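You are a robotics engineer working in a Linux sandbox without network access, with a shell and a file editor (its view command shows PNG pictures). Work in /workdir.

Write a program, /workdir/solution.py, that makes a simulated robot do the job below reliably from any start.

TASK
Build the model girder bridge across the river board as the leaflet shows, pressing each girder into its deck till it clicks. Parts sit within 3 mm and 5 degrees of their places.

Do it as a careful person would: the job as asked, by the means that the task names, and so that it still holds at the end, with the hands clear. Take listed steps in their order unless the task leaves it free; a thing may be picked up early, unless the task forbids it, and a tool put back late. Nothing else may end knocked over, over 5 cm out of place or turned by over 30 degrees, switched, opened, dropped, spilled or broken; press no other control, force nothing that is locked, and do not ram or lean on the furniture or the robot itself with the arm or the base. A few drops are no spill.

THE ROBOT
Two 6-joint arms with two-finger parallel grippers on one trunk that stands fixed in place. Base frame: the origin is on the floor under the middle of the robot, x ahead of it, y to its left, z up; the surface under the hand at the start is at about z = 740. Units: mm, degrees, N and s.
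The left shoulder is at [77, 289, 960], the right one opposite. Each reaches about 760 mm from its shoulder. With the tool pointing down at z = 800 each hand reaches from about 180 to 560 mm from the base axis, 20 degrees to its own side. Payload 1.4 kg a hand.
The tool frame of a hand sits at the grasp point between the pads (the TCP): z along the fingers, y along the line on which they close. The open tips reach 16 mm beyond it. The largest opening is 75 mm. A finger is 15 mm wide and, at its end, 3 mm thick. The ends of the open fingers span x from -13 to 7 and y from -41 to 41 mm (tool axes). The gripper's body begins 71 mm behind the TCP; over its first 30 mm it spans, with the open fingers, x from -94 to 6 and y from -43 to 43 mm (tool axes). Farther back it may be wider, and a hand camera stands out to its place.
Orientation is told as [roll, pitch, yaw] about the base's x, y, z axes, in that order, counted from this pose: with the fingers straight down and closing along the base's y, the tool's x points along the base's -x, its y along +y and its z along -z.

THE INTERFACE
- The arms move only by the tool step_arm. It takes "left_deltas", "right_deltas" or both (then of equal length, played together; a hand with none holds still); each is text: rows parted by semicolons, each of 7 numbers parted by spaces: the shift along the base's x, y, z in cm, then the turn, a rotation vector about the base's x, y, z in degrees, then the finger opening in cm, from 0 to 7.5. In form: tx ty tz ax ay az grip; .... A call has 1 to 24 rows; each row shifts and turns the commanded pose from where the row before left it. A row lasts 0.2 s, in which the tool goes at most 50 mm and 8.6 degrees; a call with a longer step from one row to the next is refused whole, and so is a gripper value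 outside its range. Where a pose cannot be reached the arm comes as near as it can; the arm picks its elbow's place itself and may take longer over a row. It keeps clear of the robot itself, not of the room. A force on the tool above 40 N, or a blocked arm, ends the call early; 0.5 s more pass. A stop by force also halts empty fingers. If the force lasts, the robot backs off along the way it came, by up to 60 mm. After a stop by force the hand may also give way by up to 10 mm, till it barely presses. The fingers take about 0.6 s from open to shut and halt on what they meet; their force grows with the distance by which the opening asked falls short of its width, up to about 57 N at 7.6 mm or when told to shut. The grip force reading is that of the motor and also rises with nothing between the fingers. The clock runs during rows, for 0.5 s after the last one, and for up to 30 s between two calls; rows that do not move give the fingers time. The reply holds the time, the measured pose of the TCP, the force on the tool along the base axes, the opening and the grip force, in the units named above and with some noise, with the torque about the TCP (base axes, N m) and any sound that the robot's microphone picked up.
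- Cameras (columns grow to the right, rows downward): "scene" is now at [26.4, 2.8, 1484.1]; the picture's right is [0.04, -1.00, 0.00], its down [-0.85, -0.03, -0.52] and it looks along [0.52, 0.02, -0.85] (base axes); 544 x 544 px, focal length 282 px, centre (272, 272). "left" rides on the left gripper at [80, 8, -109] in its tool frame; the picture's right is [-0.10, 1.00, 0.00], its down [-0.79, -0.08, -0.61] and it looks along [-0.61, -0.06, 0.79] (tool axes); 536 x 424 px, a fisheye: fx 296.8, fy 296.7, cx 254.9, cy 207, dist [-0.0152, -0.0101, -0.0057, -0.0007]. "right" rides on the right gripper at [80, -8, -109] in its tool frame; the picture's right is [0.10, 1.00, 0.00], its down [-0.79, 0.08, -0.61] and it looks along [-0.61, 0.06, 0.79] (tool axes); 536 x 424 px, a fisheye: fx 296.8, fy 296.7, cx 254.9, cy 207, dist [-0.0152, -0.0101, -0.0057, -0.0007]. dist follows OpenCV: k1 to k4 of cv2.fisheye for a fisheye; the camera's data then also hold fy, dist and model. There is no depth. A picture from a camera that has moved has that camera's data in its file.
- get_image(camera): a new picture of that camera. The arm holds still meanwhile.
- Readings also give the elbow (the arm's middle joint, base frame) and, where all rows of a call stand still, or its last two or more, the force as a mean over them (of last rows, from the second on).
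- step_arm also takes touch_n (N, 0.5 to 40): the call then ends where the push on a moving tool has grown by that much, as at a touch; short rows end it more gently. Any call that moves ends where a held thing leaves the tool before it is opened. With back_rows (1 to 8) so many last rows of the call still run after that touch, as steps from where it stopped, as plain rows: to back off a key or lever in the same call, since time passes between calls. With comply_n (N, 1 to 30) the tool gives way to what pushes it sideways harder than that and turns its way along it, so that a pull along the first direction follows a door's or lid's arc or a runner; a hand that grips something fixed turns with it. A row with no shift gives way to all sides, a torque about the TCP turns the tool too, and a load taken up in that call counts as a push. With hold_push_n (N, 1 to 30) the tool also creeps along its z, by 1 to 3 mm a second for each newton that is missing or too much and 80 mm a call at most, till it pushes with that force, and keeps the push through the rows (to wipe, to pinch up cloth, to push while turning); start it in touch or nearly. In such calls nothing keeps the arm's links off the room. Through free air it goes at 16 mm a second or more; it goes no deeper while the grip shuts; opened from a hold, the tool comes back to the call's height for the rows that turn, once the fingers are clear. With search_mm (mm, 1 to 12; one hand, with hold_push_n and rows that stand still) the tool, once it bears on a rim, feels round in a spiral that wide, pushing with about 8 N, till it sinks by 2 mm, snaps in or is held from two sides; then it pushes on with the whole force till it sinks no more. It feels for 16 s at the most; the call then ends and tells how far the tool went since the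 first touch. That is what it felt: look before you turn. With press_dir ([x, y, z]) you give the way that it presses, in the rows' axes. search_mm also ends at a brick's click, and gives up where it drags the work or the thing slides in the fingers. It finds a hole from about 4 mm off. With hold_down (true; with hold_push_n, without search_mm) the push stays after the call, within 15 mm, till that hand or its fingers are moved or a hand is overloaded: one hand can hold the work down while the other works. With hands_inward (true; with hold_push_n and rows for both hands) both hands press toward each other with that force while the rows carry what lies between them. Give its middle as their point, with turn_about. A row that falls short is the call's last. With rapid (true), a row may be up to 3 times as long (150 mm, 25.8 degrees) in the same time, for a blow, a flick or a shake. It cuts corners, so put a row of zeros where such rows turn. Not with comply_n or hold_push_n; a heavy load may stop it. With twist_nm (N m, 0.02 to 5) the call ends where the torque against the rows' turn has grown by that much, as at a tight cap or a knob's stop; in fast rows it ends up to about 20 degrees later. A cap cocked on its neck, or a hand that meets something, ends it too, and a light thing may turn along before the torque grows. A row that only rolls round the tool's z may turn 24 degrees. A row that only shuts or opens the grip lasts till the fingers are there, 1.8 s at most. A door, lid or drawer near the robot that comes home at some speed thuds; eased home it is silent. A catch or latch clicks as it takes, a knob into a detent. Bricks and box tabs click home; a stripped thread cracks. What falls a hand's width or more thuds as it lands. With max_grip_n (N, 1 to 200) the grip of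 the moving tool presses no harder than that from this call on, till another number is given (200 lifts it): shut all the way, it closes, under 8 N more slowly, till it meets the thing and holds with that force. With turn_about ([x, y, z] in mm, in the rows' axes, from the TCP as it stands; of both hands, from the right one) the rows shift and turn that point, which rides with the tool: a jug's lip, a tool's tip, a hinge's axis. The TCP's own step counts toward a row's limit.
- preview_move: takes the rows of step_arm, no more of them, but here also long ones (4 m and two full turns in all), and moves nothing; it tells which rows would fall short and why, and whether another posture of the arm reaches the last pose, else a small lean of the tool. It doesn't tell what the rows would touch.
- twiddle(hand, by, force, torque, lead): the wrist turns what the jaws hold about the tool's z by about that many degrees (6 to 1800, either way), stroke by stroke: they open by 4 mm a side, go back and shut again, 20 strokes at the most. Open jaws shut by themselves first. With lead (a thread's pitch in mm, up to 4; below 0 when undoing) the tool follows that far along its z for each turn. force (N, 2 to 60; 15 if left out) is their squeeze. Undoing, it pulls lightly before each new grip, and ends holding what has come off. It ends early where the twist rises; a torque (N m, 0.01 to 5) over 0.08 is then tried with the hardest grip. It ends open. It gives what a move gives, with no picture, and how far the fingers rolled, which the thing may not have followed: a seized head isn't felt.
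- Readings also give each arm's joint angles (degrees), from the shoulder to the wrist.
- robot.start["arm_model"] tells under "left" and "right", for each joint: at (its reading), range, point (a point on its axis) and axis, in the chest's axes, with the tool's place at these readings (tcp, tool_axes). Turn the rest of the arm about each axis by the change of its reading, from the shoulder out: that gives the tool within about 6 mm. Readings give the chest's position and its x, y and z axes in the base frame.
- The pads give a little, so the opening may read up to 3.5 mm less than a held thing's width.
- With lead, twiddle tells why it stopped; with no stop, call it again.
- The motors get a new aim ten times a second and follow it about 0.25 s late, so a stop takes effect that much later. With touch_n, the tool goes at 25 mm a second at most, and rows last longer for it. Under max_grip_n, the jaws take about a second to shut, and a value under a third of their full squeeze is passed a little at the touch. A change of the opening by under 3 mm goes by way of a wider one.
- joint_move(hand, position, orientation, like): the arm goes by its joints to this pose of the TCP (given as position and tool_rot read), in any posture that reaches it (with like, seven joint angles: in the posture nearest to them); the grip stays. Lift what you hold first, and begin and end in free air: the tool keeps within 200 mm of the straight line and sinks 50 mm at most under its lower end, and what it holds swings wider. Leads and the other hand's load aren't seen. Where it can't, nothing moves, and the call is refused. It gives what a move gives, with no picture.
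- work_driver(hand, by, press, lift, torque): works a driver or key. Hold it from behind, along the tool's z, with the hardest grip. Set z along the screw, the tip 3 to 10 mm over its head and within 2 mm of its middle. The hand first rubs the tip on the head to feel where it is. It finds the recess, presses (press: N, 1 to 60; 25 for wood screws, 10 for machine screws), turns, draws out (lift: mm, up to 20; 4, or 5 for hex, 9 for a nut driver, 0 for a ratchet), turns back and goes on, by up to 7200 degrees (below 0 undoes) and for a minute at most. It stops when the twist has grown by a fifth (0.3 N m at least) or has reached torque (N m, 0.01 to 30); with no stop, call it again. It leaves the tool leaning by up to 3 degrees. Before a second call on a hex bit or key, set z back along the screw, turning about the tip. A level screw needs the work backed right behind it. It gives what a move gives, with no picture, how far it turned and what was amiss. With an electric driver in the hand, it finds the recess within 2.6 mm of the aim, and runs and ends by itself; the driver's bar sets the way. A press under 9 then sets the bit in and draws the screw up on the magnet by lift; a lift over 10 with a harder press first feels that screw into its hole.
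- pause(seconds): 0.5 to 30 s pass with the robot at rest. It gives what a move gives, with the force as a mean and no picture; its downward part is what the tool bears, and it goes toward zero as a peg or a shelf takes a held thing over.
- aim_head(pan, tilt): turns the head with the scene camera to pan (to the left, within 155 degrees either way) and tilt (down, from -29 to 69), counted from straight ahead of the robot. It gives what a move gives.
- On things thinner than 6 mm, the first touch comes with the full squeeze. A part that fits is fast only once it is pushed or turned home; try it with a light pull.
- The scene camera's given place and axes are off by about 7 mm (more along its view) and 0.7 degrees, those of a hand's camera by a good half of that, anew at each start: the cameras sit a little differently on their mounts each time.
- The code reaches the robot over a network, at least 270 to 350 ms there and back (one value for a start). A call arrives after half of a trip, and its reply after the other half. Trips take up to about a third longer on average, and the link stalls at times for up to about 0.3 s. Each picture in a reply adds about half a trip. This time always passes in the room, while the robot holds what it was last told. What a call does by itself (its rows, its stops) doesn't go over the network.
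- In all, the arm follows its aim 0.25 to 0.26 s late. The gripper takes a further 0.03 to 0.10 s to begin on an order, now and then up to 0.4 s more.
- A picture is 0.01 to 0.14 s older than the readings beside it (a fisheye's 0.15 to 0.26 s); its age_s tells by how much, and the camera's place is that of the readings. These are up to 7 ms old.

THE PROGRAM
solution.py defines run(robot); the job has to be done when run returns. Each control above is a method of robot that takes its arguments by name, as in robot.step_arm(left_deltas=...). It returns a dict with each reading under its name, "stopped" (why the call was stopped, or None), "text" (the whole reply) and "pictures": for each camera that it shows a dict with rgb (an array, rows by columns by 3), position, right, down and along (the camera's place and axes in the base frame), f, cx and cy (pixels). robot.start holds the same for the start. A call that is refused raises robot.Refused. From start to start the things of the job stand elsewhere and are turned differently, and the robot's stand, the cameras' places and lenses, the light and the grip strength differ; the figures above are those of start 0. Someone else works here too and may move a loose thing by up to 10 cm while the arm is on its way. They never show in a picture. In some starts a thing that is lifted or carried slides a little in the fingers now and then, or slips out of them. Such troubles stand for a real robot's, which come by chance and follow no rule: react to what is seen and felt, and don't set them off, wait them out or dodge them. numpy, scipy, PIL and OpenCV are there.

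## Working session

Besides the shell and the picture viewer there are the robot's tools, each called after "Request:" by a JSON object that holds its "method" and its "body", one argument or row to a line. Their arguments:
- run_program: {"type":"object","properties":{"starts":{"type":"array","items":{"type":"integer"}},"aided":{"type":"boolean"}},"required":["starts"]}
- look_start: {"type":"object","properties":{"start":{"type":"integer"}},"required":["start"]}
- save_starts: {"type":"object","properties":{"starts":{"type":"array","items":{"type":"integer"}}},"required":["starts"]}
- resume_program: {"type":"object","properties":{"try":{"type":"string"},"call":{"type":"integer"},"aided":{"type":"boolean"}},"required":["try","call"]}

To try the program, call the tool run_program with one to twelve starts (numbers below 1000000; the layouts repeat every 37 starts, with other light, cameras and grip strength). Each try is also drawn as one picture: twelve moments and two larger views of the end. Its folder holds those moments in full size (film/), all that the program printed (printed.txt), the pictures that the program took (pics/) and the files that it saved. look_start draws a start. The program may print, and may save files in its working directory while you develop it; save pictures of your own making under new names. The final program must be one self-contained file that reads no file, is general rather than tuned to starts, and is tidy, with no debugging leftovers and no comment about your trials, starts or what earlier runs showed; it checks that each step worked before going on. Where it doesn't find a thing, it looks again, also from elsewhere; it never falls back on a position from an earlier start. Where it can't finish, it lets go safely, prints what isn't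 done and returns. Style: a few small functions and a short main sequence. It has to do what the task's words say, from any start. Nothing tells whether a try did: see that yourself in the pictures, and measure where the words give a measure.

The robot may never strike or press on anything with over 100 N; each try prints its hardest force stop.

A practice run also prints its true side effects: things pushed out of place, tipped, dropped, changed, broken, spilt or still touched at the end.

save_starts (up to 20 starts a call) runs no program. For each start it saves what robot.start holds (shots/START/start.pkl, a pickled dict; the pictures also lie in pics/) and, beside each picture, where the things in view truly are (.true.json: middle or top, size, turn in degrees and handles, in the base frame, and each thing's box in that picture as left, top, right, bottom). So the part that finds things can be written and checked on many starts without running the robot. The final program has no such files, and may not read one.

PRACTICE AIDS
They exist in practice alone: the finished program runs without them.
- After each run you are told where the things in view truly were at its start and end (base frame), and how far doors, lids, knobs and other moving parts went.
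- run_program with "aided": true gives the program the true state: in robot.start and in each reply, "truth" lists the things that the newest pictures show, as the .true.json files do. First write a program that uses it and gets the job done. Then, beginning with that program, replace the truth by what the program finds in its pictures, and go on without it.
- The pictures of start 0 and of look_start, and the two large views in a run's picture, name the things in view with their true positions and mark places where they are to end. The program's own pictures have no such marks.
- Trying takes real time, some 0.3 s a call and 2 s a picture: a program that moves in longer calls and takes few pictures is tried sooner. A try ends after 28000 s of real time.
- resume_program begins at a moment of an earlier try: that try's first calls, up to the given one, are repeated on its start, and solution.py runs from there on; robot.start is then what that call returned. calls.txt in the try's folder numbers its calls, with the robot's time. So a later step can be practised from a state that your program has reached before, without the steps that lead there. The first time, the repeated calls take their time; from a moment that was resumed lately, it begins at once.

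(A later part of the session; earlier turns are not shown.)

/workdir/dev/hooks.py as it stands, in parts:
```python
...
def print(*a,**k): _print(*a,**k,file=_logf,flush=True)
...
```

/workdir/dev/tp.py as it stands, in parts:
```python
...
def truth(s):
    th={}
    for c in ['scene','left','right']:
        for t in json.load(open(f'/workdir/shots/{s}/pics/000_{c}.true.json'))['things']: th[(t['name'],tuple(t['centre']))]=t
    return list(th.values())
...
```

```bash
cd /workdir; cat src/50_arms.py src/60_site.py
```

```text
# ---------------------------------------------------------------- the arms

AXES = 'zyyyzx'
LINKS = (0, 0, 0), (20, 0, 0), (0, 0, 264), (245, 0, 60), (74, 0, 0), (0, 0, 0)
FLANGE = pose((166.3, 0, -44), spin('y', 90))
LIMITS = np.array([(-140, -80, -58, -83, -83, -113), (140, 110, 83, 83, 83, 113)])
STIFFNESS = np.array([5, 7, 7, .26, .27, .2]) * 1000
WOBBLE = np.array([.15, .2, .2, .35, .35, .35])


@lru_cache(64)
def chain(*joints):
    """The frames of the joints and of the tool, counted from the arm's foot."""
    frames = [np.eye(4)]
    for axis, link, angle in zip(AXES, LINKS, joints):
        frames.append(frames[-1] @ pose(link, spin(axis, angle)))
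    return frames[1:] + [frames[-1] @ FLANGE]


def solve(tools):
    """The joint angles for tool poses counted from the arm's foot. Out of reach, the elbow is straight."""
    row_x, row_y, row_z, _ = np.moveaxis(tools @ inv(FLANGE), (-2, -1), (0, 1))
    pan = np.arctan2(row_y[3], row_x[3])
    ahead, aside = np.cos(pan) * row_x + np.sin(pan) * row_y, np.cos(pan) * row_y - np.sin(pan) * row_x
    pitch = np.arctan2(-row_z[0], ahead[0])
    out, up = ahead[3] - 20 - 74 * np.cos(pitch), row_z[3] + 74 * np.sin(pitch)
    upper, fore = 264, np.hypot(245, 60)
    bend = np.arccos(np.clip((out ** 2 + up ** 2 - upper ** 2 - fore ** 2) / (2 * upper * fore), -1, 1))
    shoulder = np.arctan2(out, up) - np.arctan2(fore * np.sin(bend), upper + fore * np.cos(bend))
    elbow = bend - np.arctan2(245, 60)
    wrist = pitch - shoulder - elbow, np.arcsin(np.clip(aside[0], -1, 1)), np.arctan2(-aside[2], aside[1])
    return np.degrees(np.stack([pan, shoulder, elbow, *wrist], -1))


def feasible(joints):
    """Joint angles within what the arm can do. Too straight an elbow is bent so that the hand only falls short."""
    excess = np.maximum(LIMITS[0, 2] - 3 - joints[..., 2:3], 0)
    return np.clip(joints + excess * (0, -.49, 1, -.51, 0, 0), LIMITS[0] - 3, LIMITS[1] + 3)


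def stride(start, end, pace):
    """How many rows it takes from one pose to the other, at so many mm a row."""
    return (norm(gap(start, end).reshape(2, 3), axis=1) / (pace, 7.6)).max()


def clearance(points, bodies):
    """How far each set of points keeps from the table and from the bodies, up to 30 mm."""
    result = np.minimum(points[..., 2] - TABLE, 30)
    for body in bodies:
        result = np.minimum(result, distance(carry(inv(body.pose()), points), body.solids))
    return result.min(-1)


def load_points(tools, points):
    return points @ tools[:, :3, :3].mT + tools[:, None, :3, 3]


def hand_points(tools, opening):
    """Points all over the hand, for each of the tool poses."""
    return load_points(tools, HAND_SKIN + HAND_JAWS * np.reshape(opening, (-1, 1, 1)))


def hand_room(tools, opening, bodies):
    """The clearance of the hand in each pose. Girders could pass between its points, so theirs are tried as well."""
    girders = [carry(body.pose(), body.points[::11]) for body in bodies if body.name == 'girder']
    points = np.vstack([np.zeros(3), *girders])
    inside = distance((points - tools[:, None, :3, 3]) @ tools[:, :3, :3], hand_shape(0)[12:]).min(1)
    return np.minimum(inside, clearance(hand_points(tools, opening), bodies))


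class Arm(Frame):
    """The true pose of a hand: the joint readings plus the errors of the arm's mount and of its joints."""

    def __init__(self, world, robot, name, side):
        self.robot, self.name, self.side = robot, name, side
        self.foot = pose((60, 300 * side, 960))
        mount = Frame(world, None, self.foot, (4, 4, 4, 1.2, 1.2, 1.2))
        super().__init__(world, mount, np.zeros(18), np.r_[[2] * 6, WOBBLE, [.6] * 6])
        self.hand = Body(world, 'hand', hand_shape(75), self)
        self.links = [Body(world, 'link', solids, self) for solids in link_shapes()]
        self.joints = self.held = self.other = None
        self.read(robot.start)
        self.rest, self.opening, self.engaged = self.joints, 75, False
        self.bracket = inv(self.foot @ chain(*self.joints)[-1]) @ camera_pose(robot.start['pictures'][name])
        self.camera = Camera(world, self, self.bracket, (3, 3, 4, .4, .4, .4))

    @staticmethod
    def blend(joints):
        """How the unknowns add up to each joint's error: one part is fixed, one wanders and one goes with the roll."""
        roll = np.radians(joints[5])
        return np.hstack([np.eye(6), np.eye(6), np.kron([np.sin(roll), np.cos(roll)], np.eye(6)[:, 3:])])

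    def frames(self):
        return self.parent.pose() @ chain(*self.joints + self.blend(self.joints) @ self.local)

    def pose(self):
        return self.frames()[-1]

    def screws(self):
        return np.array([adjoint(frame)[:, 3 + 'xyz'.index(axis)] for frame, axis in zip(self.frames(), AXES)]).T

    def motions(self):
        return self.screws() @ self.blend(self.joints)

    def correct(self, change):
        self.local = self.local + change

    def note(self, reading):
        """Takes in a read tool pose. The farther the joints have gone, the less of their wandering is known."""
        joints = solve(inv(self.foot) @ reading)
        if self.joints is not None:
            travel = np.abs(joints - self.joints)
            kept, slot, cov = np.exp(-(travel + travel.mean()) / 20), self.slot[6:12], self.world.cov
            self.local = self.local * np.r_[np.ones(6), kept, np.ones(6)]
            cov[slot] *= kept[:, None]
            cov[:, slot] *= kept
            cov[slot, slot] += (1 - kept ** 2) * WOBBLE ** 2
        self.joints = joints

    def read(self, reply):
        self.note(pose(reply[self.name + '_position'], spin('xyz', reply[self.name + '_tool_rot']) @ DOWN))
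        self.width, self.force = reply[self.name + '_grip_width'], np.array(reply[self.name + '_ft_force'])
        self.hand.solids, frames = hand_shape(round(self.width)), chain(*self.joints)
        for link, frame in zip(self.links, frames[2:]):
            link.local = inv(frames[-1]) @ frame

    def readings_at(self, tools):
        """The joint readings at which the tool truly has these poses."""
        joints = solve(inv(self.parent.pose()) @ tools)
        roll = np.radians(joints[..., 5:])
        fixed, wandering, sine, cosine = np.split(self.local, (6, 12, 15))
        return joints - fixed - wandering - np.sin(roll) * np.r_[0, 0, 0, sine] - np.cos(roll) * np.r_[0, 0, 0, cosine]

    def joints_for(self, tools):
        """The same for poses to go to. A wrist sent far beyond its limits would swing the hand astray."""
        joints = self.readings_at(tools)
        if (np.abs(joints[..., 3:]) > LIMITS[1, 3:] + 8).any():
            raise Trouble(f'the {self.name} wrist cannot turn so far')
        return joints

    def margin(self, tools):
        joints = self.readings_at(tools)
        return np.minimum(joints - LIMITS[0], LIMITS[1] - joints).min(-1)

    def rows(self, tools):
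        rows = [np.r_[gap(a, b), self.opening] / (10, 10, 10, 1, 1, 1, 10) for a, b in zip(tools, tools[1:])]
        return {self.name + '_deltas': ';'.join(' '.join(f'{value:.4f}' for value in row) for row in rows)}

    def play(self, way, **options):
        """Sends the command along a list of joint angles."""
        tools, way = [chain(*self.rest)[-1]], feasible(np.array(way))
        for start, end in zip([self.rest, *way], [*way, way[-1]]):
            count = int(stride(tools[-1], chain(*end)[-1], 45)) + 1
            tools += [chain(*joints)[-1] for joints in np.linspace(start, end, count + 1)[1:]]
        self.rest = way[-1]
        for first in range(0, len(tools) - 1, 24):
            reply = self.robot.step_arm(**self.rows(tools[first:first + 25]), **options)
            self.world.read(reply)
            if reply['stopped'] or 'out of reach' in reply['text']:
                self.rest = self.joints
                raise Trouble(f'the {self.name} arm was {reply["stopped"] or "sent out of reach"}')

    def way(self, goal, count, arch=(0, 0, 0)):
        """Joint angles that ease from the present command to the goal, in an arch that keeps off the robot's body."""
        phase = np.pi * np.arange(count + 1)[:, None] / count
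        joints = self.rest + (goal - self.rest) * (1 - np.cos(phase)) / 2
        tools = pose(np.sin(phase) * arch) @ np.array([chain(*each)[-1] for each in joints])
        tools[:, 0, 3] = np.maximum(tools[:, 0, 3], min(*tools[[0, -1], 0, 3], 340))
        return feasible(solve(tools[1:]))

    def go(self, goal, arch=(0, 0, 0), pace=40):
        goal = feasible(goal)
        tools = [chain(*joints)[-1] for joints in self.way(goal, 20, arch)]
        self.play(self.way(goal, int(21 * max(stride(a, b, pace) for a, b in zip(tools, tools[1:]))) + 1, arch))

    def reach(self, tool):
        """A short move that allows for the lag that the arm now has behind its command."""
        self.go(self.joints_for(tool) + self.rest - self.joints, pace=20)

    def relax(self):
        """Takes the command back to where the arm is, so that it presses no more."""
        self.go(self.joints, pace=20)
        self.rest = self.joints

    def arrive(self):
        """Counts further moves from where the arm has come to rest. A wrist that was held up is first relaxed."""
        if np.abs(self.rest - self.joints)[3:].max() > 3.5:
            self.relax()
        self.rest = self.joints

    def feel(self):
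        """Makes sure that the hand is free: the large joints bear no more than their friction."""
        if np.abs(self.strain(self.pose()[:3, 3], self.force)[:3]).max() > .65:
            raise Trouble(f'the {self.name} hand bears on something')

    def move(self, tool, within=2):
        """A short move through free air, repeated against sag and friction till the fingertips are there."""
        for _ in range(4):
            self.reach(tool)
            self.feel()
            miss = gap(self.pose(), tool)
            if norm(miss[:3]) + .7 * norm(miss[3:]) < within:
                break
        self.arrive()

    def slide(self, tool):
        """A straight move through free air."""
        start, change = self.pose(), gap(self.pose(), tool)
        count = int(norm(change[:3]) / 12) + 1
        tools = [pose(start[:3, 3] + change[:3] * share, twist(change * share)[:3, :3] @ start[:3, :3])
                 for share in np.arange(1, count + 1) / count]
        self.play(self.joints_for(np.array(tools)) + self.rest - self.joints)
        self.feel()
        self.arrive()

    def obstacles(self):
        return self.world.obstacles() + [body for body in self.world.bodies() if body.parent is self.other]

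    def lack(self, way):
        """By how much the hand and its load come nearer to things along a way than they should."""
        others, share, errors = self.obstacles(), np.linspace(0, 1, len(way)), self.blend(way[-1]) @ self.local
        load = carry(self.held.local, self.held.points[::3]) if self.held else np.zeros((1, 3))
        tools = self.parent.pose() @ np.array([chain(*joints + errors)[-1] for joints in way])
        rooms = hand_room(tools, max(self.width, self.opening), others)
        rooms = np.minimum(rooms, clearance(load_points(tools, load), others))
        wanted = np.minimum(22, np.minimum(rooms[0] + 80 * share, rooms[-1] + 80 - 80 * share))
        return (wanted - rooms).max()

    def passes(self, way):
        """Asks the robot whether it could follow a way."""
        tools = [chain(*joints)[-1] for joints in [self.rest, *way]]
        return 'fall short' not in self.robot.preview_move(**self.rows(tools))['text']

    def arches(self, goal, lowest):
        """The arches toward a goal, the best first: the small ones that clear everything, then those that nearly do."""
        arches = grid((0, -50, -120, 60), (0, 90 * self.side), (0, 30, 60, 100, 150, 210))
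        narrow = []
        for arch in arches[np.argsort(norm(arches, axis=1))] + (0, 0, lowest):
            narrow.append((self.lack(self.way(goal, 32, arch)), *arch))
            if narrow[-1][0] < 4:
                yield narrow.pop()[1:]
        yield from (arch for lack, *arch in sorted(narrow) if lack < 25)

    def swing(self, *tools):
        """A long move to the first of the poses to which there is a clear way."""
        for tool in tools:
            goal = feasible(self.joints_for(tool))
            for arch in itertools.islice(self.arches(goal, min(norm(gap(self.pose(), tool)[:3]) / 6, 40)), 6):
                if self.passes(self.way(goal, 24, arch)):
                    self.go(goal, arch)
                    self.arrive()
                    return
        raise Trouble(f'the {self.name} arm finds no way')

    def grip(self, opening, force=200):
        self.opening = min(opening, 75)
        self.play([self.rest] * 4, max_grip_n=force)

    def grips(self, part, grasp):
        width = part.kind.widths[grasp]
        return max(width - 5, 1) < self.width < width + 3

    def holds(self):
        return bool(self.held) and self.grips(self.held, self.held.grasp)

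    def strain(self, point, force):
        """How far the joints give way under a force that the hand exerts at a point."""
        screws = self.screws()
        return (np.degrees(screws[:3].T) + np.cross(screws[3:].T, point)) @ force / STIFFNESS
# ---------------------------------------------------------------- the parts and how they can be held

PAD = np.array([-2, 0, 8])
ACROSS, ALONG, UPRIGHT = spin('z', 90), np.eye(3), spin('x', 90)
SIDES = pose(turn=spin('xy', [(0, 0), (90, 0), (-90, 0), (0, 90), (0, -90), (180, 0)]))
BOARDS = 'river board', 'rack', 'tray'
MASONRY = 'abutment', 'footing', 'pier'


def tipped(axis, rise, angles=(90,)):
    return [pose((0, 0, rise), spin(axis, angle * sign)) for angle in angles for sign in SIGNS]


def peg_pinches(x, y, z, cost=6):
    return [((x, y, z + 12.5), spin('z', yaw), 6, cost) for yaw in range(0, 180, 30)]


def pinches(closing, width, cost, xs, ys, zs):
    """Places for the pads: the point between them, the turn that takes y to their line, the width and a cost."""
    return [(point, closing, width, cost + norm(point[:2]) / 30) for point in grid(xs, ys, zs)]


def clashes(grasps, skin):
    """For each two grasps: a cost that grows as the gap between the hands narrows, as they come and go."""
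    ways = unit(np.delete(grid(*[range(-2, 3)] * 3), 62, 0)).astype(np.float32)
    x, _, z = HAND_SKIN.T
    pieces = z >= -44, (z <= -44) & (x < 7), (z < -90) & (x > -15)
    sweep = np.maximum(-50 * grasps[:, :3, 2] @ ways.T, 0)
    reaches = [((skin[:, piece] @ ways.T).max(1) + sweep).astype(np.float32) for piece in pieces]
    room = -np.max([(one[:, None] + other[:, ::-1]).min(-1) for one in reaches for other in reaches], 0)
    return np.where(room > 8, np.maximum(22 - room, 0) / 2, np.inf)


class Kind:
    """A sort of part: its shape, how it can lie, how deep it goes onto its seat and all the ways to hold it."""

    def __init__(self, name, solids, depth, firm, loose=(), tumbles=(), turns=(0, 180)):
        self.name, self.solids, self.depth, self.tumbles, self.turns = name, solids, depth, tumbles, turns
        self.squeeze = 200 if name == 'girder' else 22
        self.level = TABLE + (0 if name in BOARDS else 10 if name in ('deck', 'bracing') else 3)
        angles = grid(range(0, 360, 10), (0, 180))
        every = [*firm, *loose]
        tools = np.vstack([pose(point, closing @ spin('yz', angles)) @ pose(-PAD) for point, closing, *_ in every])
        widths, costs = np.repeat([pinch[2:] for pinch in every], len(angles), axis=0).T
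        openings = np.minimum(widths + (9 if name in ('deck', 'bracing') else 14), 75)
        skin, points = hand_points(tools, openings), edge_points(solids, 5)[0]
        room = distance(skin, solids).min(1)
        for opening in set(openings):
            some = (room > .7) & (openings == opening)
            inside = distance(load_points(inv(tools[some]), points), hand_shape(opening))
            room[some] = np.minimum(room[some], inside.min(1, initial=30))
        free, costs = room > .7, costs + 4 * np.maximum(3 - room, 0)
        self.grasps, self.widths, self.openings, self.costs = tools[free], widths[free], openings[free], costs[free]
        self.firm, self.doubts = np.flatnonzero(free) < len(firm) * len(angles), np.zeros((2, free.sum()))
        self.clash = clashes(self.grasps, skin[free])
        sizes = np.ptp(load_points(SIDES, points), axis=1)
        self.sides = SIDES[:1] if name == 'bracing' else SIDES[sizes[:, 2] < 2.3 * sizes[:, :2].min(1)]

    def nearest(self, tool, width):
        """The grasp of a width that is most like a tool pose."""
        unlike = norm((self.grasps - tool) * (40, 40, 40, 1), axis=(1, 2))
        return np.where(self.widths == width, unlike, np.inf).argmin()


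def kit():
    """The kinds of things, by name."""
    kinds = [
        Kind('river board', river_shape(), 0, peg_pinches(-22, 0, 20),
             pinches(spin('y', -15) @ ACROSS, 0, 0, [-88], [0], [18])),
        Kind('rack', rack_shape(), 0, pinches(ACROSS, 16.5, 0, (-75, -25, 25, 75), [0], [20])),
        Kind('tray', tray_shape(), 0, pinches(ALONG, 7, 0, [43], (-78, 78), [16])),
        Kind('abutment', abutment_shape(), 10, pinches(ALONG, 40, 0, (-22, 0, 22), [0], [42]),
             pinches(UPRIGHT, 56, 1, (-24, 24), [-10], [28]) + pinches(UPRIGHT, 66, 1, (-24, 24), [13], [33])
             + peg_pinches(0, -8, 56.5) + peg_pinches(0, -8, 57.4, 12), tipped('x', 20), [0]),
        Kind('footing', footing_shape(), 10, pinches(ALONG, 42, 0, (-20, 0, 20), [0], [15]),
             peg_pinches(-22, 0, 20) + peg_pinches(22, 0, 20)),
        Kind('pier', pier_shape(), 9, pinches(ALONG, 34, 0, (-18, 0, 18), [0], [25]),
             pinches(UPRIGHT, 36, 1, (-22, 22), [0], [18]) + peg_pinches(0, -8.7, 36) + peg_pinches(0, 8.7, 36),
             tipped('x', 17)),
        Kind('deck', deck_shape(), 9, pinches(ACROSS, 58, 0, [0], (-55, -15, 15, 55), [12.5]),
             pinches(ACROSS, 58, 2, [0], (-55, -15, 15, 55), [0])),
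        Kind('girder', girder_shape(), 8,
             pinches(ACROSS, 5, 0, [0], (-47, -24, 0, 24, 47), [67]) + pinches(UPRIGHT, 11, 8, [0], (-26, 26), [67.5]),
             pinches(ACROSS, 4.4, 2, [0], (-62, 62), [47]) + pinches(UPRIGHT, 65, 1, (-9.5, 9.5), (-20, 20), [40.5]),
             tipped('y', 2.5, (20, 45, 68, 90))),
        Kind('bracing', bracing_shape(), 8, pinches(ACROSS, 58, 0, [0], (-14, 0, 14), [11])
             + pinches(ALONG, 5.8, 6, [0], [0], [11]) + pinches(ACROSS, 9, 8, (-23.6, 23.6), (-24, 24), [11]))]
    return {kind.name: kind for kind in kinds}


class Part(Body):
    def __init__(self, world, kind):
        super().__init__(world, kind.name, kind.solids)
        self.kind, self.seated, self.clicked = kind, False, False
        self.grasp = self.tried = self.home = None

    def holder(self):
        return self.parent if isinstance(self.parent, Arm) else None

    def doubt_grasp(self):
        """Makes the grasp last tried, and those from about the same direction, less likely to be chosen."""
        if self.tried:
            side, grasp = self.tried
            self.kind.doubts[side] += 3 * (self.kind.grasps[:, :3, 2] @ self.kind.grasps[grasp, :3, 2] > .95)

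    def group(self):
        """The part with all that rides on it."""
        return [self] + [body for body in self.world.bodies() if body.parent is self]


class Site(World):
    """The robot and the kit on the table."""

    def __init__(self, robot):
        super().__init__()
        self.robot, self.mishaps = robot, 0
        self.arms = [Arm(self, robot, 'right', -1), Arm(self, robot, 'left', 1)]
        self.arms[1].other, self.arms[0].other = self.arms
        self.head = Camera(self, Frame(self, None, np.eye(4), np.zeros(6)), np.eye(4), (5, 5, 8, .5, .5, .5))
        counts = {'abutment': 2, 'deck': 2, 'girder': 4, 'bracing': 2}
        self.parts = {name: [Part(self, kind) for _ in range(counts.get(name, 1))] for name, kind in kit().items()}
        self.river, self.rack, self.tray = (self.parts[name][0] for name in BOARDS)
        self.stand = Body(self, 'stand', [block(0, 0, 342, 860, 790, 893, 'black')]
                          + [block(60, 300 * side, 130, 130, 890, 990, 'black') for side in SIGNS])
        self.leaflet = Body(self, 'leaflet', [block(220, 0, 200, 460, 0, 300, 'other')])
        self.leaflet.local, self.part = flat(700, 0, TABLE), self.river

    def read(self, reply):
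        self.part.clicked |= self.part.name == 'girder' and ('snap' in reply['text'] or 'click' in reply['text'])
        for arm in self.arms:
            arm.read(reply)

    def arm_at(self, y):
        return self.arms[int(y > 0)]

    def obstacles(self, *but):
        resting = [body for body in self.bodies() if not isinstance(body.parent, Arm) and body not in but]
        return resting + [self.stand, self.leaflet]
```

```bash
cd /workdir; cat src/65_seeing.py; cat dev/far.py; cat dev/all.sh; cat build.sh
```

```text
# ---------------------------------------------------------------- looking and finding

SIGHT = np.array([-.36, 0, .93])


def look(arm):
    """A view of a hand's camera. It is taken again if the hand had not yet come to rest."""
    for _ in range(3):
        picture = arm.robot.get_image(camera=arm.name)['pictures'][arm.name]
        if norm(gap(camera_pose(picture), arm.foot @ chain(*arm.joints)[-1] @ arm.bracket)[:3]) < 3.5:
            break
        arm.world.read(arm.robot.pause(seconds=.5))
    arm.camera.loosen((.03, .03, .03, .01, .01, .01))
    return View(picture, arm.camera, arm.hand.solids[:12])


def effort(arm, tools, back=50):
    """The cost of hand poses that can also be left upward and backward. It grows toward the joints' limits."""
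    margin = np.min([arm.margin(each) for each in (tools, raised(tools, 30), backed(tools, back))], 0)
    return np.where(margin > 0, 8 * np.exp(-np.abs(margin) / 7), np.inf)


def parked(arm):
    return norm(arm.pose()[:3, 3] - (270, 440 * arm.side, 975)) < 30


def park(arm):
    if not parked(arm):
        arm.swing(flat(270, 440 * arm.side, 975, 35 * arm.side) @ pose(turn=DOWN))


def make_way(arm):
    if not arm.other.held:
        park(arm.other)


def overviews(site):
    """Views of the head's camera in several directions, with the arms out of the way."""
    for arm in site.arms:
        park(arm)
    for pan, tilt in (0, 55), (15, 50), (-15, 60):
        site.robot.aim_head(pan=pan, tilt=tilt)
        picture = site.robot.get_image(camera='scene')['pictures']['scene']
        site.head.parent.local = camera_pose(picture)
        yield View(picture, site.head)


def obscurity(arm, tools, part):
    """From 0 to 2 for each hand pose: how edge-on its camera sees a part, plus how much of it the other arm hides."""
    points = carry(part.pose(), part.points[::len(part.points) // 24])
    sights = (tools @ arm.bracket)[:, None, :3, 3] - points
    lines = points[:, None] + sights[:, :, None] * np.linspace(.1, .8, 12)[:, None]
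    hidden = clearance(lines, [arm.other.hand, *arm.other.links]) < 0
    return 1 - np.abs(unit(sights) @ part.pose()[:3, 0]).mean(1) + hidden.mean(1)


def gaze(arm, point, way, lean=0, turn=0, held=None):
    """Turns a hand's camera on a point from some way off, with about the wished lean and turn. A mishap varies them."""
    make_way(arm)
    lean, turn = (lean, turn) + RANDOM.uniform(-1, 1, 2) * (25, 60) * bool(arm.world.mishaps)
    heading = np.degrees(np.arctan2(*(point - arm.foot[:3, 3])[1::-1]))
    leans, turns, ways = grid(range(-30, 60, 10), range(-90, 91, 15), way * np.array([1, 1.2, 1.5])).T
    aims = pose(point, spin('yz', np.c_[-leans, heading + turns]) @ DOWN)
    tools = aims @ pose(-arm.bracket[:3, 3] - np.outer(ways, SIGHT))
    cost = effort(arm, tools) + np.abs(leans - lean) / 10 + np.abs(turns - turn) / 20 + 10 * ways / way
    cost += 30 - hand_room(tools, 75, arm.obstacles()) + np.maximum(860 - tools[:, 2, 3], 0)
    if held:
        cost += 15 * obscurity(arm, tools, held)
    if cost.min() == np.inf:
        raise Trouble('a place is out of sight')
    arm.opening = 75
    arm.swing(*tools[np.argsort(cost)[:min((cost < np.inf).sum(), 12):3]])
    return arm


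def relief(bodies):
    """How high the bodies stand: a map with cells of 2 mm that begins at y = -900."""
    heights = np.full((500, 900), TABLE + 2, np.float32)
    pieces = [carry(body.pose(), solid.corners) for body in bodies for solid in body.solids]
    for corners in sorted(pieces, key=lambda corners: corners[:, 2].max()):
        cv2.fillConvexPoly(heights, cv2.convexHull(np.int32(corners[:, 1::-1] / 2 + (450, 0))), corners[:, 2].max())
    return heights


def fallen(places, points, heights):
    """Lets a part with these points sink from each place onto a relief, and tip over till it lies low."""
    spots = load_points(places, points).astype(np.float32)
    lifts = heights[tuple(np.clip(spots[..., :2] / 2 + (0, 450), 0, (499, 899)).astype(int).T)].T - spots[..., 2]
    middles = spots.mean(1)
    levers, slopes = (spots - middles[:, None])[..., :2], np.zeros((len(places), 2, 1), np.float32)
    for step in np.geomspace(.15, .01, 14):
        slopes[..., 0] += step * unit(levers[np.arange(len(places)), (lifts - (levers @ slopes)[..., 0]).argmax(1)])
    tilts = spin('yx', np.degrees(np.arctan(slopes[..., 0])) * (-1, 1))
    rises = (lifts - (levers @ slopes)[..., 0]).max(1)
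    return pose(middles + np.outer(rises, (0, 0, 1)), tilts) @ pose(-middles) @ places


def guesses(site, view, part, middle, radius, rests, ground=None):
    """The likeliest places of a part near a point, by the colours that its faces would cover.

    It lies in one of the rests, or has fallen that way up onto a relief.
    """
    shapes = [(inv(part.pose()) @ body.pose(), body.solids) for body in part.group()]
    faces = [(carry(local, points), normals @ local[:3, :3].T, paint)
             for local, solids in shapes for points, normals, paint in [face_points(solids, 400 // len(shapes))]]
    points, normals, paint = map(np.concatenate, zip(*faces))
    odds = view.odds([body for body in site.bodies() if body not in part.group() + [site.river]])

    def places(tries):
        level = pose(tries[:, :3] * (1, 1, 0), spin('z', tries[:, 2:3])) @ rests[tries[:, 3].astype(int)]
        return level if ground is None else fallen(level, points, ground)

    def best(tries, count, blur):
        evidence = np.log(.1 + cv2.GaussianBlur(odds, (0, 0), blur))
        seen = (inv(view.place) @ places(tries)).astype(np.float32)
        spots = points.astype(np.float32) @ seen[:, :3, :3].mT + seen[:, None, :3, 3]
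        facing = -(normals.astype(np.float32) @ seen[:, :3, :3].mT * spots).sum(-1) / norm(spots, axis=-1) ** 3
        score = (np.maximum(facing, 0) * evidence[(*view.index(view.pixels(spots)), paint)]).sum(1)
        tries, kept = tries[np.argsort(-score)], []
        while len(tries) and len(kept) < count:
            kept.append(tries[0])
            tries = tries[(np.abs(tries - tries[0]) > (15, 15, 25, .5)).any(1)]
        return np.array(kept)

    offsets = np.linspace(-radius, radius, int(radius / 8) + 2)
    yaws = range(-80, 360 // len(part.kind.turns) - 80, 20)
    tries = grid(middle[0] + offsets, middle[1] + offsets, yaws, range(len(rests)))
    for count, spread in (40, 6), (20, 3), (12, 1.5):
        tries = best(tries, count, spread / 2)
        tries = np.vstack([tries, *tries + RANDOM.normal(size=(40, *tries.shape)) * (spread, spread, spread, 0)])
    return places(best(tries, 6, .7))


def has_room(site, part):
    """Whether a part, where it is thought to be, is clear of the things that are known."""
    others, points = site.obstacles(*part.group()), carry(part.pose(), part.points)
    twins = [other for other in others if other.name == part.name]
    shared = [(distance(carry(inv(twin.pose()), points), twin.solids) < 2).mean() for twin in twins]
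    return max(shared, default=0) < .4 and clearance(points, others) > -8


def choose(site, view, part, options, least):
    """Fits a part to a view from each of the options (place, spread, trust) and keeps the best fit, if there is one."""
    before, best, state, holder = site.state(), 0, site.state(), part.holder()
    for place, spread, trust in options:
        if place is None:
            part.loosen(spread)
        else:
            part.attach(holder, spread, place)
        merit = site.match(view, part.group(), least)
        merit -= (1 - trust) * (merit + 20)
        if merit > best and (place is None or holder or has_room(site, part)):
            best, state = merit, site.state()
        site.restore(before)
    site.restore(state)
    return bool(best > 0)


def stays(part):
    """The options that a part is where it was, or has slid a little on its support or between the pads."""
    normal = np.abs(part.local[1 if part.holder() else 2, :3])
    spread = np.r_[1.1 - normal, .1 + normal]
    return [(None, .1 * spread, 1), (None, 2 * spread, .9)] + [(None, 7 * spread, .8)] * (not part.seated)


def slips(site, view, part):
    """The options that a held part has slid far and turned, unless it still fits where it was."""
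    state, spread = site.state(), stays(part)[-1][1]
    still = not part.holder() or site.match(view, [part], .3) > 0
    site.restore(state)
    changes = [] if still else grid((-13, 0, 13), [0], (-2, 11), (-14, 0, 14))
    return [(pose(PAD + change[:3], spin('y', change[3])) @ pose(-PAD) @ part.local, .6 * spread, .75)
            for change in changes]


def see(site, view, part):
    """Brings the place of a part up to date. Tells whether it is about where it was thought to be."""
    least = .3 if part.parent or part.name in BOARDS else .35
    return choose(site, view, part, stays(part) + slips(site, view, part), least)


def find(site, view, part, middle, radius):
    """Looks for a part all over a region of a view. Tells whether it was found."""
    board = part.name in BOARDS
    by_water = not board and norm(site.river.pose()[:2, 3] - middle[:2]) < 240
    heights = (part.kind.level, TABLE + 20) if by_water or part.name == 'girder' else (part.kind.level,)
    spread = (4, 4, .5, .1, .1, 2) if board else [4] * 6
    options = stays(part) * part.known + [(part.pose(), spread, .8)] * (not part.known)
    for rests, trust in ([np.eye(4)], .8), (part.kind.tumbles, .7):
        rests = np.array([raised(rest, height) for rest in rests for height in heights])
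        if len(rests):
            options += [(place, spread, trust) for place in guesses(site, view, part, middle, radius, rests)]
    if site.mishaps and not board:
        ground = relief([body for body in site.obstacles(part) if body.known])
        options += [(place, spread, .7) for side in part.kind.sides
                    for place in guesses(site, view, part, middle, radius, side[None], ground)[:4]]
    return choose(site, view, part, options, .44)


def spot_tray(site):
    """Looks for the tray of the decks, before the river board. As parts may cover it, only its edges count."""
    options = [(pose(site.river.pose()[:3, 3] - (way, 0, 0)), (15, 15, .5, .1, .1, 3), 1) for way in (170, 200, 230)]
    return any(choose(site, view, site.tray, options, .4) for view in overviews(site))


def middle_of(part):
    return carry(part.pose(), part.points.mean(0))


def gaze_at(site, part):
    middle = middle_of(part)
    view = look(gaze(site.arm_at(middle[1]), middle, 150 + np.ptp(part.points[:, 1]) / 2, 15))
    see(site, view, site.river)
    return view


def confirm(site, part):
    """Looks at a find from near, till two views agree on its place. Otherwise it counts as not found."""
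    for _ in range(3):
        before, view, part.known = middle_of(part), gaze_at(site, part), False
        part.known = find(site, view, part, before, 90)
        if not part.known or norm(middle_of(part) - before) < 12:
            return
    part.known = False


def search(site, parts):
    """Looks for the unknown ones among the parts, ever farther from where they should be."""
    missing = [part for part in parts if not part.known]
    spots = grid(range(260, 660, 95), range(-540, 620, 105))
    spots = missing and spots[np.argsort(norm(spots - middle_of(missing[0])[:2], axis=1))[:24]].tolist()
    for spot in spots:
        view = look(gaze(site.arm_at(spot[1]), np.r_[spot, TABLE + 10], 320))
        see(site, view, site.river)
        for part in missing:
            part.known = find(site, view, part, np.array(spot), 170)
        for part in [part for part in missing if part.known]:
            confirm(site, part)
        missing = [part for part in missing if not part.known]
        if not missing:
            return
from tp import *
import core,os
class Bot:
    def __init__(s,n): s.start=pickle.load(open(f'/workdir/shots/{n}/start.pkl','rb'))
site=Site(Bot(6)); river=site.river; river.local=flat(535,-70,740); river.known=True; river.home=river.pose(); site.leaflet.local=pose(river.pose()[:3,3])
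for name in MASONRY:
    p=site.parts[name][0]; k=p.kind; print(name,len(k.grasps)); yaws=range(0,360//len(k.turns),15)
    print('    ',' '.join('%3d'%y for y in yaws))
    for r in range(600,781,20):
        P=np.array([flat(60+r,300,740,y) for y in yaws]); c=hold_costs(site,p,P)[1]+k.costs
        print(r,'',' '.join('%3.0f'%v if v<np.inf else '  .' for v in c.min(1)))
R=[]
for n in range(37):
    for t in truth(n):
        if t['name'] in [NAMES[m] for m in MASONRY]:
            r=norm(np.array(t['centre'][:2])-(60,300))
            if r>570: R.append((round(r),n,t['name'].split()[-1]))
print(sorted(R))
#!/bin/bash
cd /workdir/dev; export OMP_NUM_THREADS=1 OPENBLAS_NUM_THREADS=1
L=${@:-$(seq 0 36)}; i=0; A=; B=
for n in $L; do if [ $((i%2)) = 0 ]; then A="$A $n"; else B="$B $n"; fi; i=$((i+1)); done
python dry.py $A > dry_a.txt 2>&1 & python dry.py $B > dry_b.txt 2>&1; wait
cat dry_a.txt dry_b.txt | uniq > dry.txt; cat dry.txt
#!/bin/bash
# ./build.sh         -> final solution.py ; ./build.sh dev [extra.py] -> with hooks
cd /workdir
python - "$@" <<'PY'
import sys,glob
src='\n\n'.join(open(f).read().rstrip('\n')+'\n' for f in sorted(glob.glob('src/*.py')))
open('dev/core.py','w').write(src)
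if len(sys.argv)>1:
    src+='\n\n'+open('dev/hooks.py').read()
    for f in sys.argv[2:]: src+='\n\n'+open(f).read()
open('solution.py','w').write(src)
PY
```

```bash
cd /workdir; ls runs | tail -20; ls runs/032.1002 2>/dev/null | head; cat runs/032.1002/printed.txt | tail -30; tail -5 runs/032.1002/calls.txt | cut -c1-200; cat dev/tp.py | head -40; cd dev; python far.py
```

```text
031_start43
031_start50
031_start69
031_start70
032_start1000
032_start1001
032_start1002
032_start1003
032_start1004
032_start1005
032_start1006
032_start1007
032_start1008
032_start1009
032_start1010
032_start1011
033_start1003
033_start1004
033_start1009
033_start1011
from core import *
import pickle,json,time,sys
np.set_printoptions(precision=1,suppress=True,linewidth=200)
NAMES={'river board':'river board','rack':'girder board','tray':'deck board','abutment':'stone abutment','footing':'pointed pier footing','pier':'stone pier','deck':'bridge deck','girder':'lattice girder','bracing':'top bracing'}
def truth(s):
    th={}
    for c in ['scene','left','right']:
        for t in json.load(open(f'/workdir/shots/{s}/pics/000_{c}.true.json'))['things']: th[(t['name'],tuple(t['centre']))]=t
    return list(th.values())
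class Fake:
    def __init__(s,n): s.start=pickle.load(open(f'/workdir/shots/{n}/start.pkl','rb'))
import core
KIT=kit(); core.kit=lambda:KIT
def site_of(n):
    site=Site(Fake(n)); th=truth(n)
    for name,parts in site.parts.items():
        for p,t in zip(parts,[t for t in th if t['name']==NAMES[name]]):
            p.local=flat(*t['centre'][:2],max(t['foot_top_z'][0],740),(t['yaw']+180)%180-90); p.known=True
    site.leaflet.local=pose(site.river.pose()[:3,3]); return site,th
SEATS=[('abutment',flat(0,182.6,20)),('abutment',flat(0,-182.6,20,180)),('footing',flat(0,0,20)),('pier',flat(0,0,40)),('deck',flat(0,92.4,76)),('deck',flat(0,-92.4,76)),
 ('girder',flat(23.6,92.4,78)),('girder',flat(23.6,-92.4,78)),('girder',flat(-23.6,92.4,78)),('girder',flat(-23.6,-92.4,78)),('bracing',flat(0,92.4,151)),('bracing',flat(0,-92.4,151))]
if __name__=='__main__':
  for n in range(37):
    site,th=site_of(n); R=site.river.local.copy(); db=[t for t in th if t['name']=='deck board']
    gapv=(R[0,3]-75-230*abs(np.sin(np.radians(yaw_of(R))))*.9-(db[0]['centre'][0]+80)) if db else -1
    line='%2d river %s yaw %3.0f gap %3.0f |'%(n,R[:2,3].round(),yaw_of(R),gapv)
    for x in (R[0,3],590,570,550):
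        if x>R[0,3]: continue
        site.river.local=R.copy(); site.river.local[0,3]=x; out=[]
        for p in sum(site.parts.values(),[]): p.known=p is site.river
        used={k:list(v) for k,v in site.parts.items()}
        for name,seat in SEATS:
            p=used[name].pop(); seats=np.array([seat@flat(0,0,0,t) for t in p.kind.turns])
            c=hold_costs(site,p,site.river.pose()@seats)+np.where(p.kind.firm,0,np.inf)+p.kind.costs
            out.append(c.min()); p.attach(site.river,0,seat); p.known=True
        out=np.array(out); line+=' %d:%s'%(x,'%.0f'%out.max() if out.max()<99 else 'X'+''.join('aAfpdDgGhHbB'[i] for i in np.flatnonzero(out>99)))
    print(line)
abutment 478
       0  15  30  45  60  75  90 105 120 135 150 165 180 195 210 225 240 255 270 285 300 315 330 345
600    1   1   2   5   6  13  13  13   5   5   2   1   1   1   2   5   6  12  12  12   5   5   2   1
620    3   4   4   7  16  13  13  13  16   7   4   4   3   4   4   7  13  13  13  13  13   7   4   4
640    4   4   5   9  16  16  16  16  16   9   5   4   4   4   5   9  16  14  13  14  16   9   5   4
660    5   6   8  18  27  17  16  17  27  13   8   6   5   6   8  18  17  16  16  16  17  13   8   6
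680    7   8  10   .  28  27  27  27  28   .  10   8   7   8  10  21  18  17  17  17  18  27  10   8
700    8  10  14   .   .  29  28  29   .   .  13  10   8  10  14  27  20  18  18  18  20  27  13  10
720   13  13   .   .   .   .   .   .   .   .   .  13  13  13  35  31  22  20  19  20  22  31  36  13
740   16   .   .   .   .   .   .   .   .   .   .   .  16   .   .  34  32  21  20  21  32  34   .   .
760    .   .   .   .   .   .   .   .   .   .   .   .   .   .   .   .   .   .   .   .   .   .   .   .
780    .   .   .   .   .   .   .   .   .   .   .   .   .   .   .   .   .   .   .   .   .   .   .   .
footing 572
       0  15  30  45  60  75  90 105 120 135 150 165
600    7   7   7  10   7  15  15  15   7  10   7   7
620    8   8  10  12  19  19  19  19  19  12  10   8
640   10  10  11  19  19  20  20  20  19  15  11  10
660   10  11  14  22  22  22  23  22  22  22  14  11
680   14  14  16  23  23  24  24  24  23  23  16  14
700   15  16  24  27  27   .   .   .  27  27  24  16
720    .   .   .   .   .   .   .   .   .   .   .   .
740    .   .   .   .   .   .   .   .   .   .   .   .
760    .   .   .   .   .   .   .   .   .   .   .   .
780    .   .   .   .   .   .   .   .   .   .   .   .
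pier 632
       0  15  30  45  60  75  90 105 120 135 150 165
600    4   4   4   7   6  14  12  14   5   7   4   4
620    5   6   7  10  17  17  17  17  17   9   7   6
640    6   7   8  13  18  18  18  18  18  11   8   7
660    8   9  10  21  20  20  20  20  20  21  10   9
680   10  10  13  22  21  21  21  21  21  22  13  10
700   11  14  23  23  23  23  23  23  23  23  23  14
720   27   .  25  27  24  26  24  26  24  27  25   .
740    .   .   .   .   .   .   .   .   .   .   .   .
760    .   .   .   .   .   .   .   .   .   .   .   .
780    .   .   .   .   .   .   .   .   .   .   .   .
[(571, 7, 'pier'), (573, 30, 'abutment'), (584, 2, 'abutment'), (584, 8, 'abutment'), (588, 36, 'abutment'), (597, 29, 'pier'), (599, 26, 'abutment'), (600, 3, 'abutment'), (604, 9, 'abutment'), (604, 14, 'abutment'), (604, 32, 'abutment'), (609, 0, 'abutment'), (611, 17, 'abutment'), (611, 20, 'abutment'), (613, 11, 'abutment'), (617, 16, 'abutment'), (620, 5, 'pier'), (620, 25, 'abutment'), (625, 11, 'pier'), (627, 32, 'pier'), (629, 21, 'abutment'), (633, 3, 'abutment'), (648, 34, 'abutment'), (657, 28, 'abutment'), (658, 24, 'abutment'), (672, 6, 'abutment'), (684, 10, 'abutment')]cat: runs/032.1002/printed.txt: No such file or directory
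tail: cannot open 'runs/032.1002/calls.txt' for reading: No such file or directory
```

```bash
cd /workdir; ls runs/032_start1002 | head; cat runs/032_start1002/printed.txt | tail -30; wc -l runs/032_start1002/calls.txt; tail -3 runs/032_start1002/calls.txt | cut -c1-200; ls runs/032_start1002/pics | wc -l; cat dev/u.py; ls runs/033_start1003; python - <<'E'
import sys; sys.path.insert(0,'dev')
from tp import *
for t in truth(1002%37): print(t['name'],t['centre'],t['yaw'])
E
```

```text
calls.txt
film
film.png
pics
printed.txt
solution.py
Trying again: the abutment cannot be reached.
Trying again: the abutment cannot be reached.
Trying again: the abutment cannot be reached.
Trying again: the abutment cannot be reached.
Trying again: the abutment cannot be reached.
Trying again: the abutment cannot be reached.
Trying again: the abutment cannot be reached.
Trying again: the abutment cannot be reached.
Trying again: the abutment cannot be reached.
Trying again: the abutment cannot be reached.
Trying again: the abutment cannot be reached.
Trying again: the abutment cannot be reached.
Trying again: the abutment cannot be reached.
Trying again: the abutment cannot be reached.
Trying again: the abutment cannot be reached.
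Stopped, as the abutment cannot be reached. Not yet built in: abutment, pier, deck, deck, girder, girder, girder, girder, bracing, bracing.
377 runs/032_start1002/calls.txt
375 880.5 s get_image
376 889.0 s preview_move
377 893.7 s step_arm
236
"""u.py RUN.START n1 n2 ... -> montage of plain pictures; without numbers lists the pictures"""
import sys,glob,cv2,numpy as np
r,s=sys.argv[1].split('.'); d='/workdir/runs/%03d_start%s/pics/'%(int(r),s)
F=sorted(glob.glob(d+'*.png'),key=lambda f:int(f.split('/')[-1].split('_')[0])); N=lambda f:int(f.split('/')[-1].split('_')[0])
if len(sys.argv)==2: print(' '.join('%d%s'%(N(f),f.split('_')[-1][0]) for f in F)); sys.exit()
if '-' in sys.argv[2]:
    a,b=map(int,sys.argv[2].split('-')); F=[f for f in F if a<=N(f)<=b][::int(sys.argv[3]) if len(sys.argv)>3 else 1]
else: F=[f for f in F if str(N(f)) in sys.argv[2:]]
cols=2 if len(F)<=4 else 3 if len(F)<=9 else 5; w=1600//cols; h=w*424//536; I=[]
for f in F:
    im=cv2.resize(cv2.imread(f),(w,h),interpolation=cv2.INTER_AREA if w<536 else cv2.INTER_CUBIC); cv2.putText(im,f.split('/')[-1][:-4],(4,h-6),0,.55,(0,255,255),2); I.append(im)
while len(I)%cols: I.append(I[0]*0)
cv2.imwrite('/workdir/v/a.png',np.vstack([np.hstack(I[i:i+cols]) for i in range(0,len(I),cols)]))
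calls.txt
film
film.png
log.txt
o004.jpg
o007.jpg
o010.jpg
o013.jpg
o016.jpg
o021.jpg
o024.jpg
o027.jpg
o030.jpg
o034.jpg
o036.jpg
o038.jpg
o041.jpg
o044.jpg
o047.jpg
o050.jpg
o053.jpg
o058.jpg
o063.jpg
o068.jpg
o071.jpg
o074.jpg
o077.jpg
o080.jpg
o083.jpg
o086.jpg
o089.jpg
o092.jpg
o095.jpg
o098.jpg
o101.jpg
o103.jpg
o107.jpg
o110.jpg
o112.jpg
o117.jpg
o122.jpg
o129.jpg
o131.jpg
o133.jpg
o138.jpg
o141.jpg
o143.jpg
o148.jpg
o153.jpg
o158.jpg
o161.jpg
o163.jpg
o167.jpg
o170.jpg
o172.jpg
o177.jpg
o182.jpg
o185.jpg
o188.jpg
o190.jpg
o194.jpg
o198.jpg
o200.jpg
o205.jpg
o210.jpg
o213.jpg
o220.jpg
o223.jpg
o226.jpg
o228.jpg
o230.jpg
o234.jpg
o237.jpg
o239.jpg
o244.jpg
o249.jpg
o256.jpg
o258.jpg
o260.jpg
o264.jpg
o270.jpg
o272.jpg
o273.jpg
o278.jpg
o283.jpg
o289.jpg
o292.jpg
o295.jpg
o299.jpg
o305.jpg
o307.jpg
o308.jpg
o313.jpg
o318.jpg
o324.jpg
o326.jpg
o330.jpg
o339.jpg
o341.jpg
o342.jpg
o347.jpg
o353.jpg
o358.jpg
o360.jpg
o362.jpg
o372.jpg
o374.jpg
o375.jpg
o380.jpg
o386.jpg
o392.jpg
o396.jpg
o399.jpg
o408.jpg
o410.jpg
o411.jpg
o416.jpg
o422.jpg
o428.jpg
o430.jpg
o432.jpg
o442.jpg
o444.jpg
o445.jpg
o450.jpg
o456.jpg
o473.jpg
o476.jpg
o479.jpg
o482.jpg
o484.jpg
o488.jpg
o494.jpg
o496.jpg
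o497.jpg
o502.jpg
o507.jpg
o524.jpg
o527.jpg
o533.jpg
o535.jpg
o537.jpg
o541.jpg
o546.jpg
o548.jpg
o549.jpg
o554.jpg
o559.jpg
o565.jpg
o568.jpg
o571.jpg
o574.jpg
o579.jpg
o582.jpg
pics
printed.txt
solution.py
start.pkl
steps.pkl
views.pkl
river board [579.0, -77.0, 755.0] -92.0
stone abutment [687.0, 215.0, 773.0] 74.0
stone abutment [654.0, 383.0, 773.0] 157.0
pointed pier footing [372.0, 300.0, 760.0] -67.0
stone pier [407.0, 183.0, 766.0] -84.0
top bracing [342.0, -145.0, 757.0] -90.0
top bracing [342.0, 5.0, 757.0] -90.0
bridge deck [317.0, -304.0, 752.0] 79.0
bridge deck [428.0, 38.0, 760.0] -90.0
lattice girder [448.0, -457.0, 787.0] -85.0
lattice girder [498.0, -453.0, 787.0] -85.0
lattice girder [548.0, -449.0, 787.0] -85.0
lattice girder [598.0, -444.0, 787.0] -85.0
deck board [385.0, -70.0, 746.0] -90.0
girder board [523.0, -451.0, 750.0] -85.0
masonry board [491.0, 285.0, 743.0] -83.0
```

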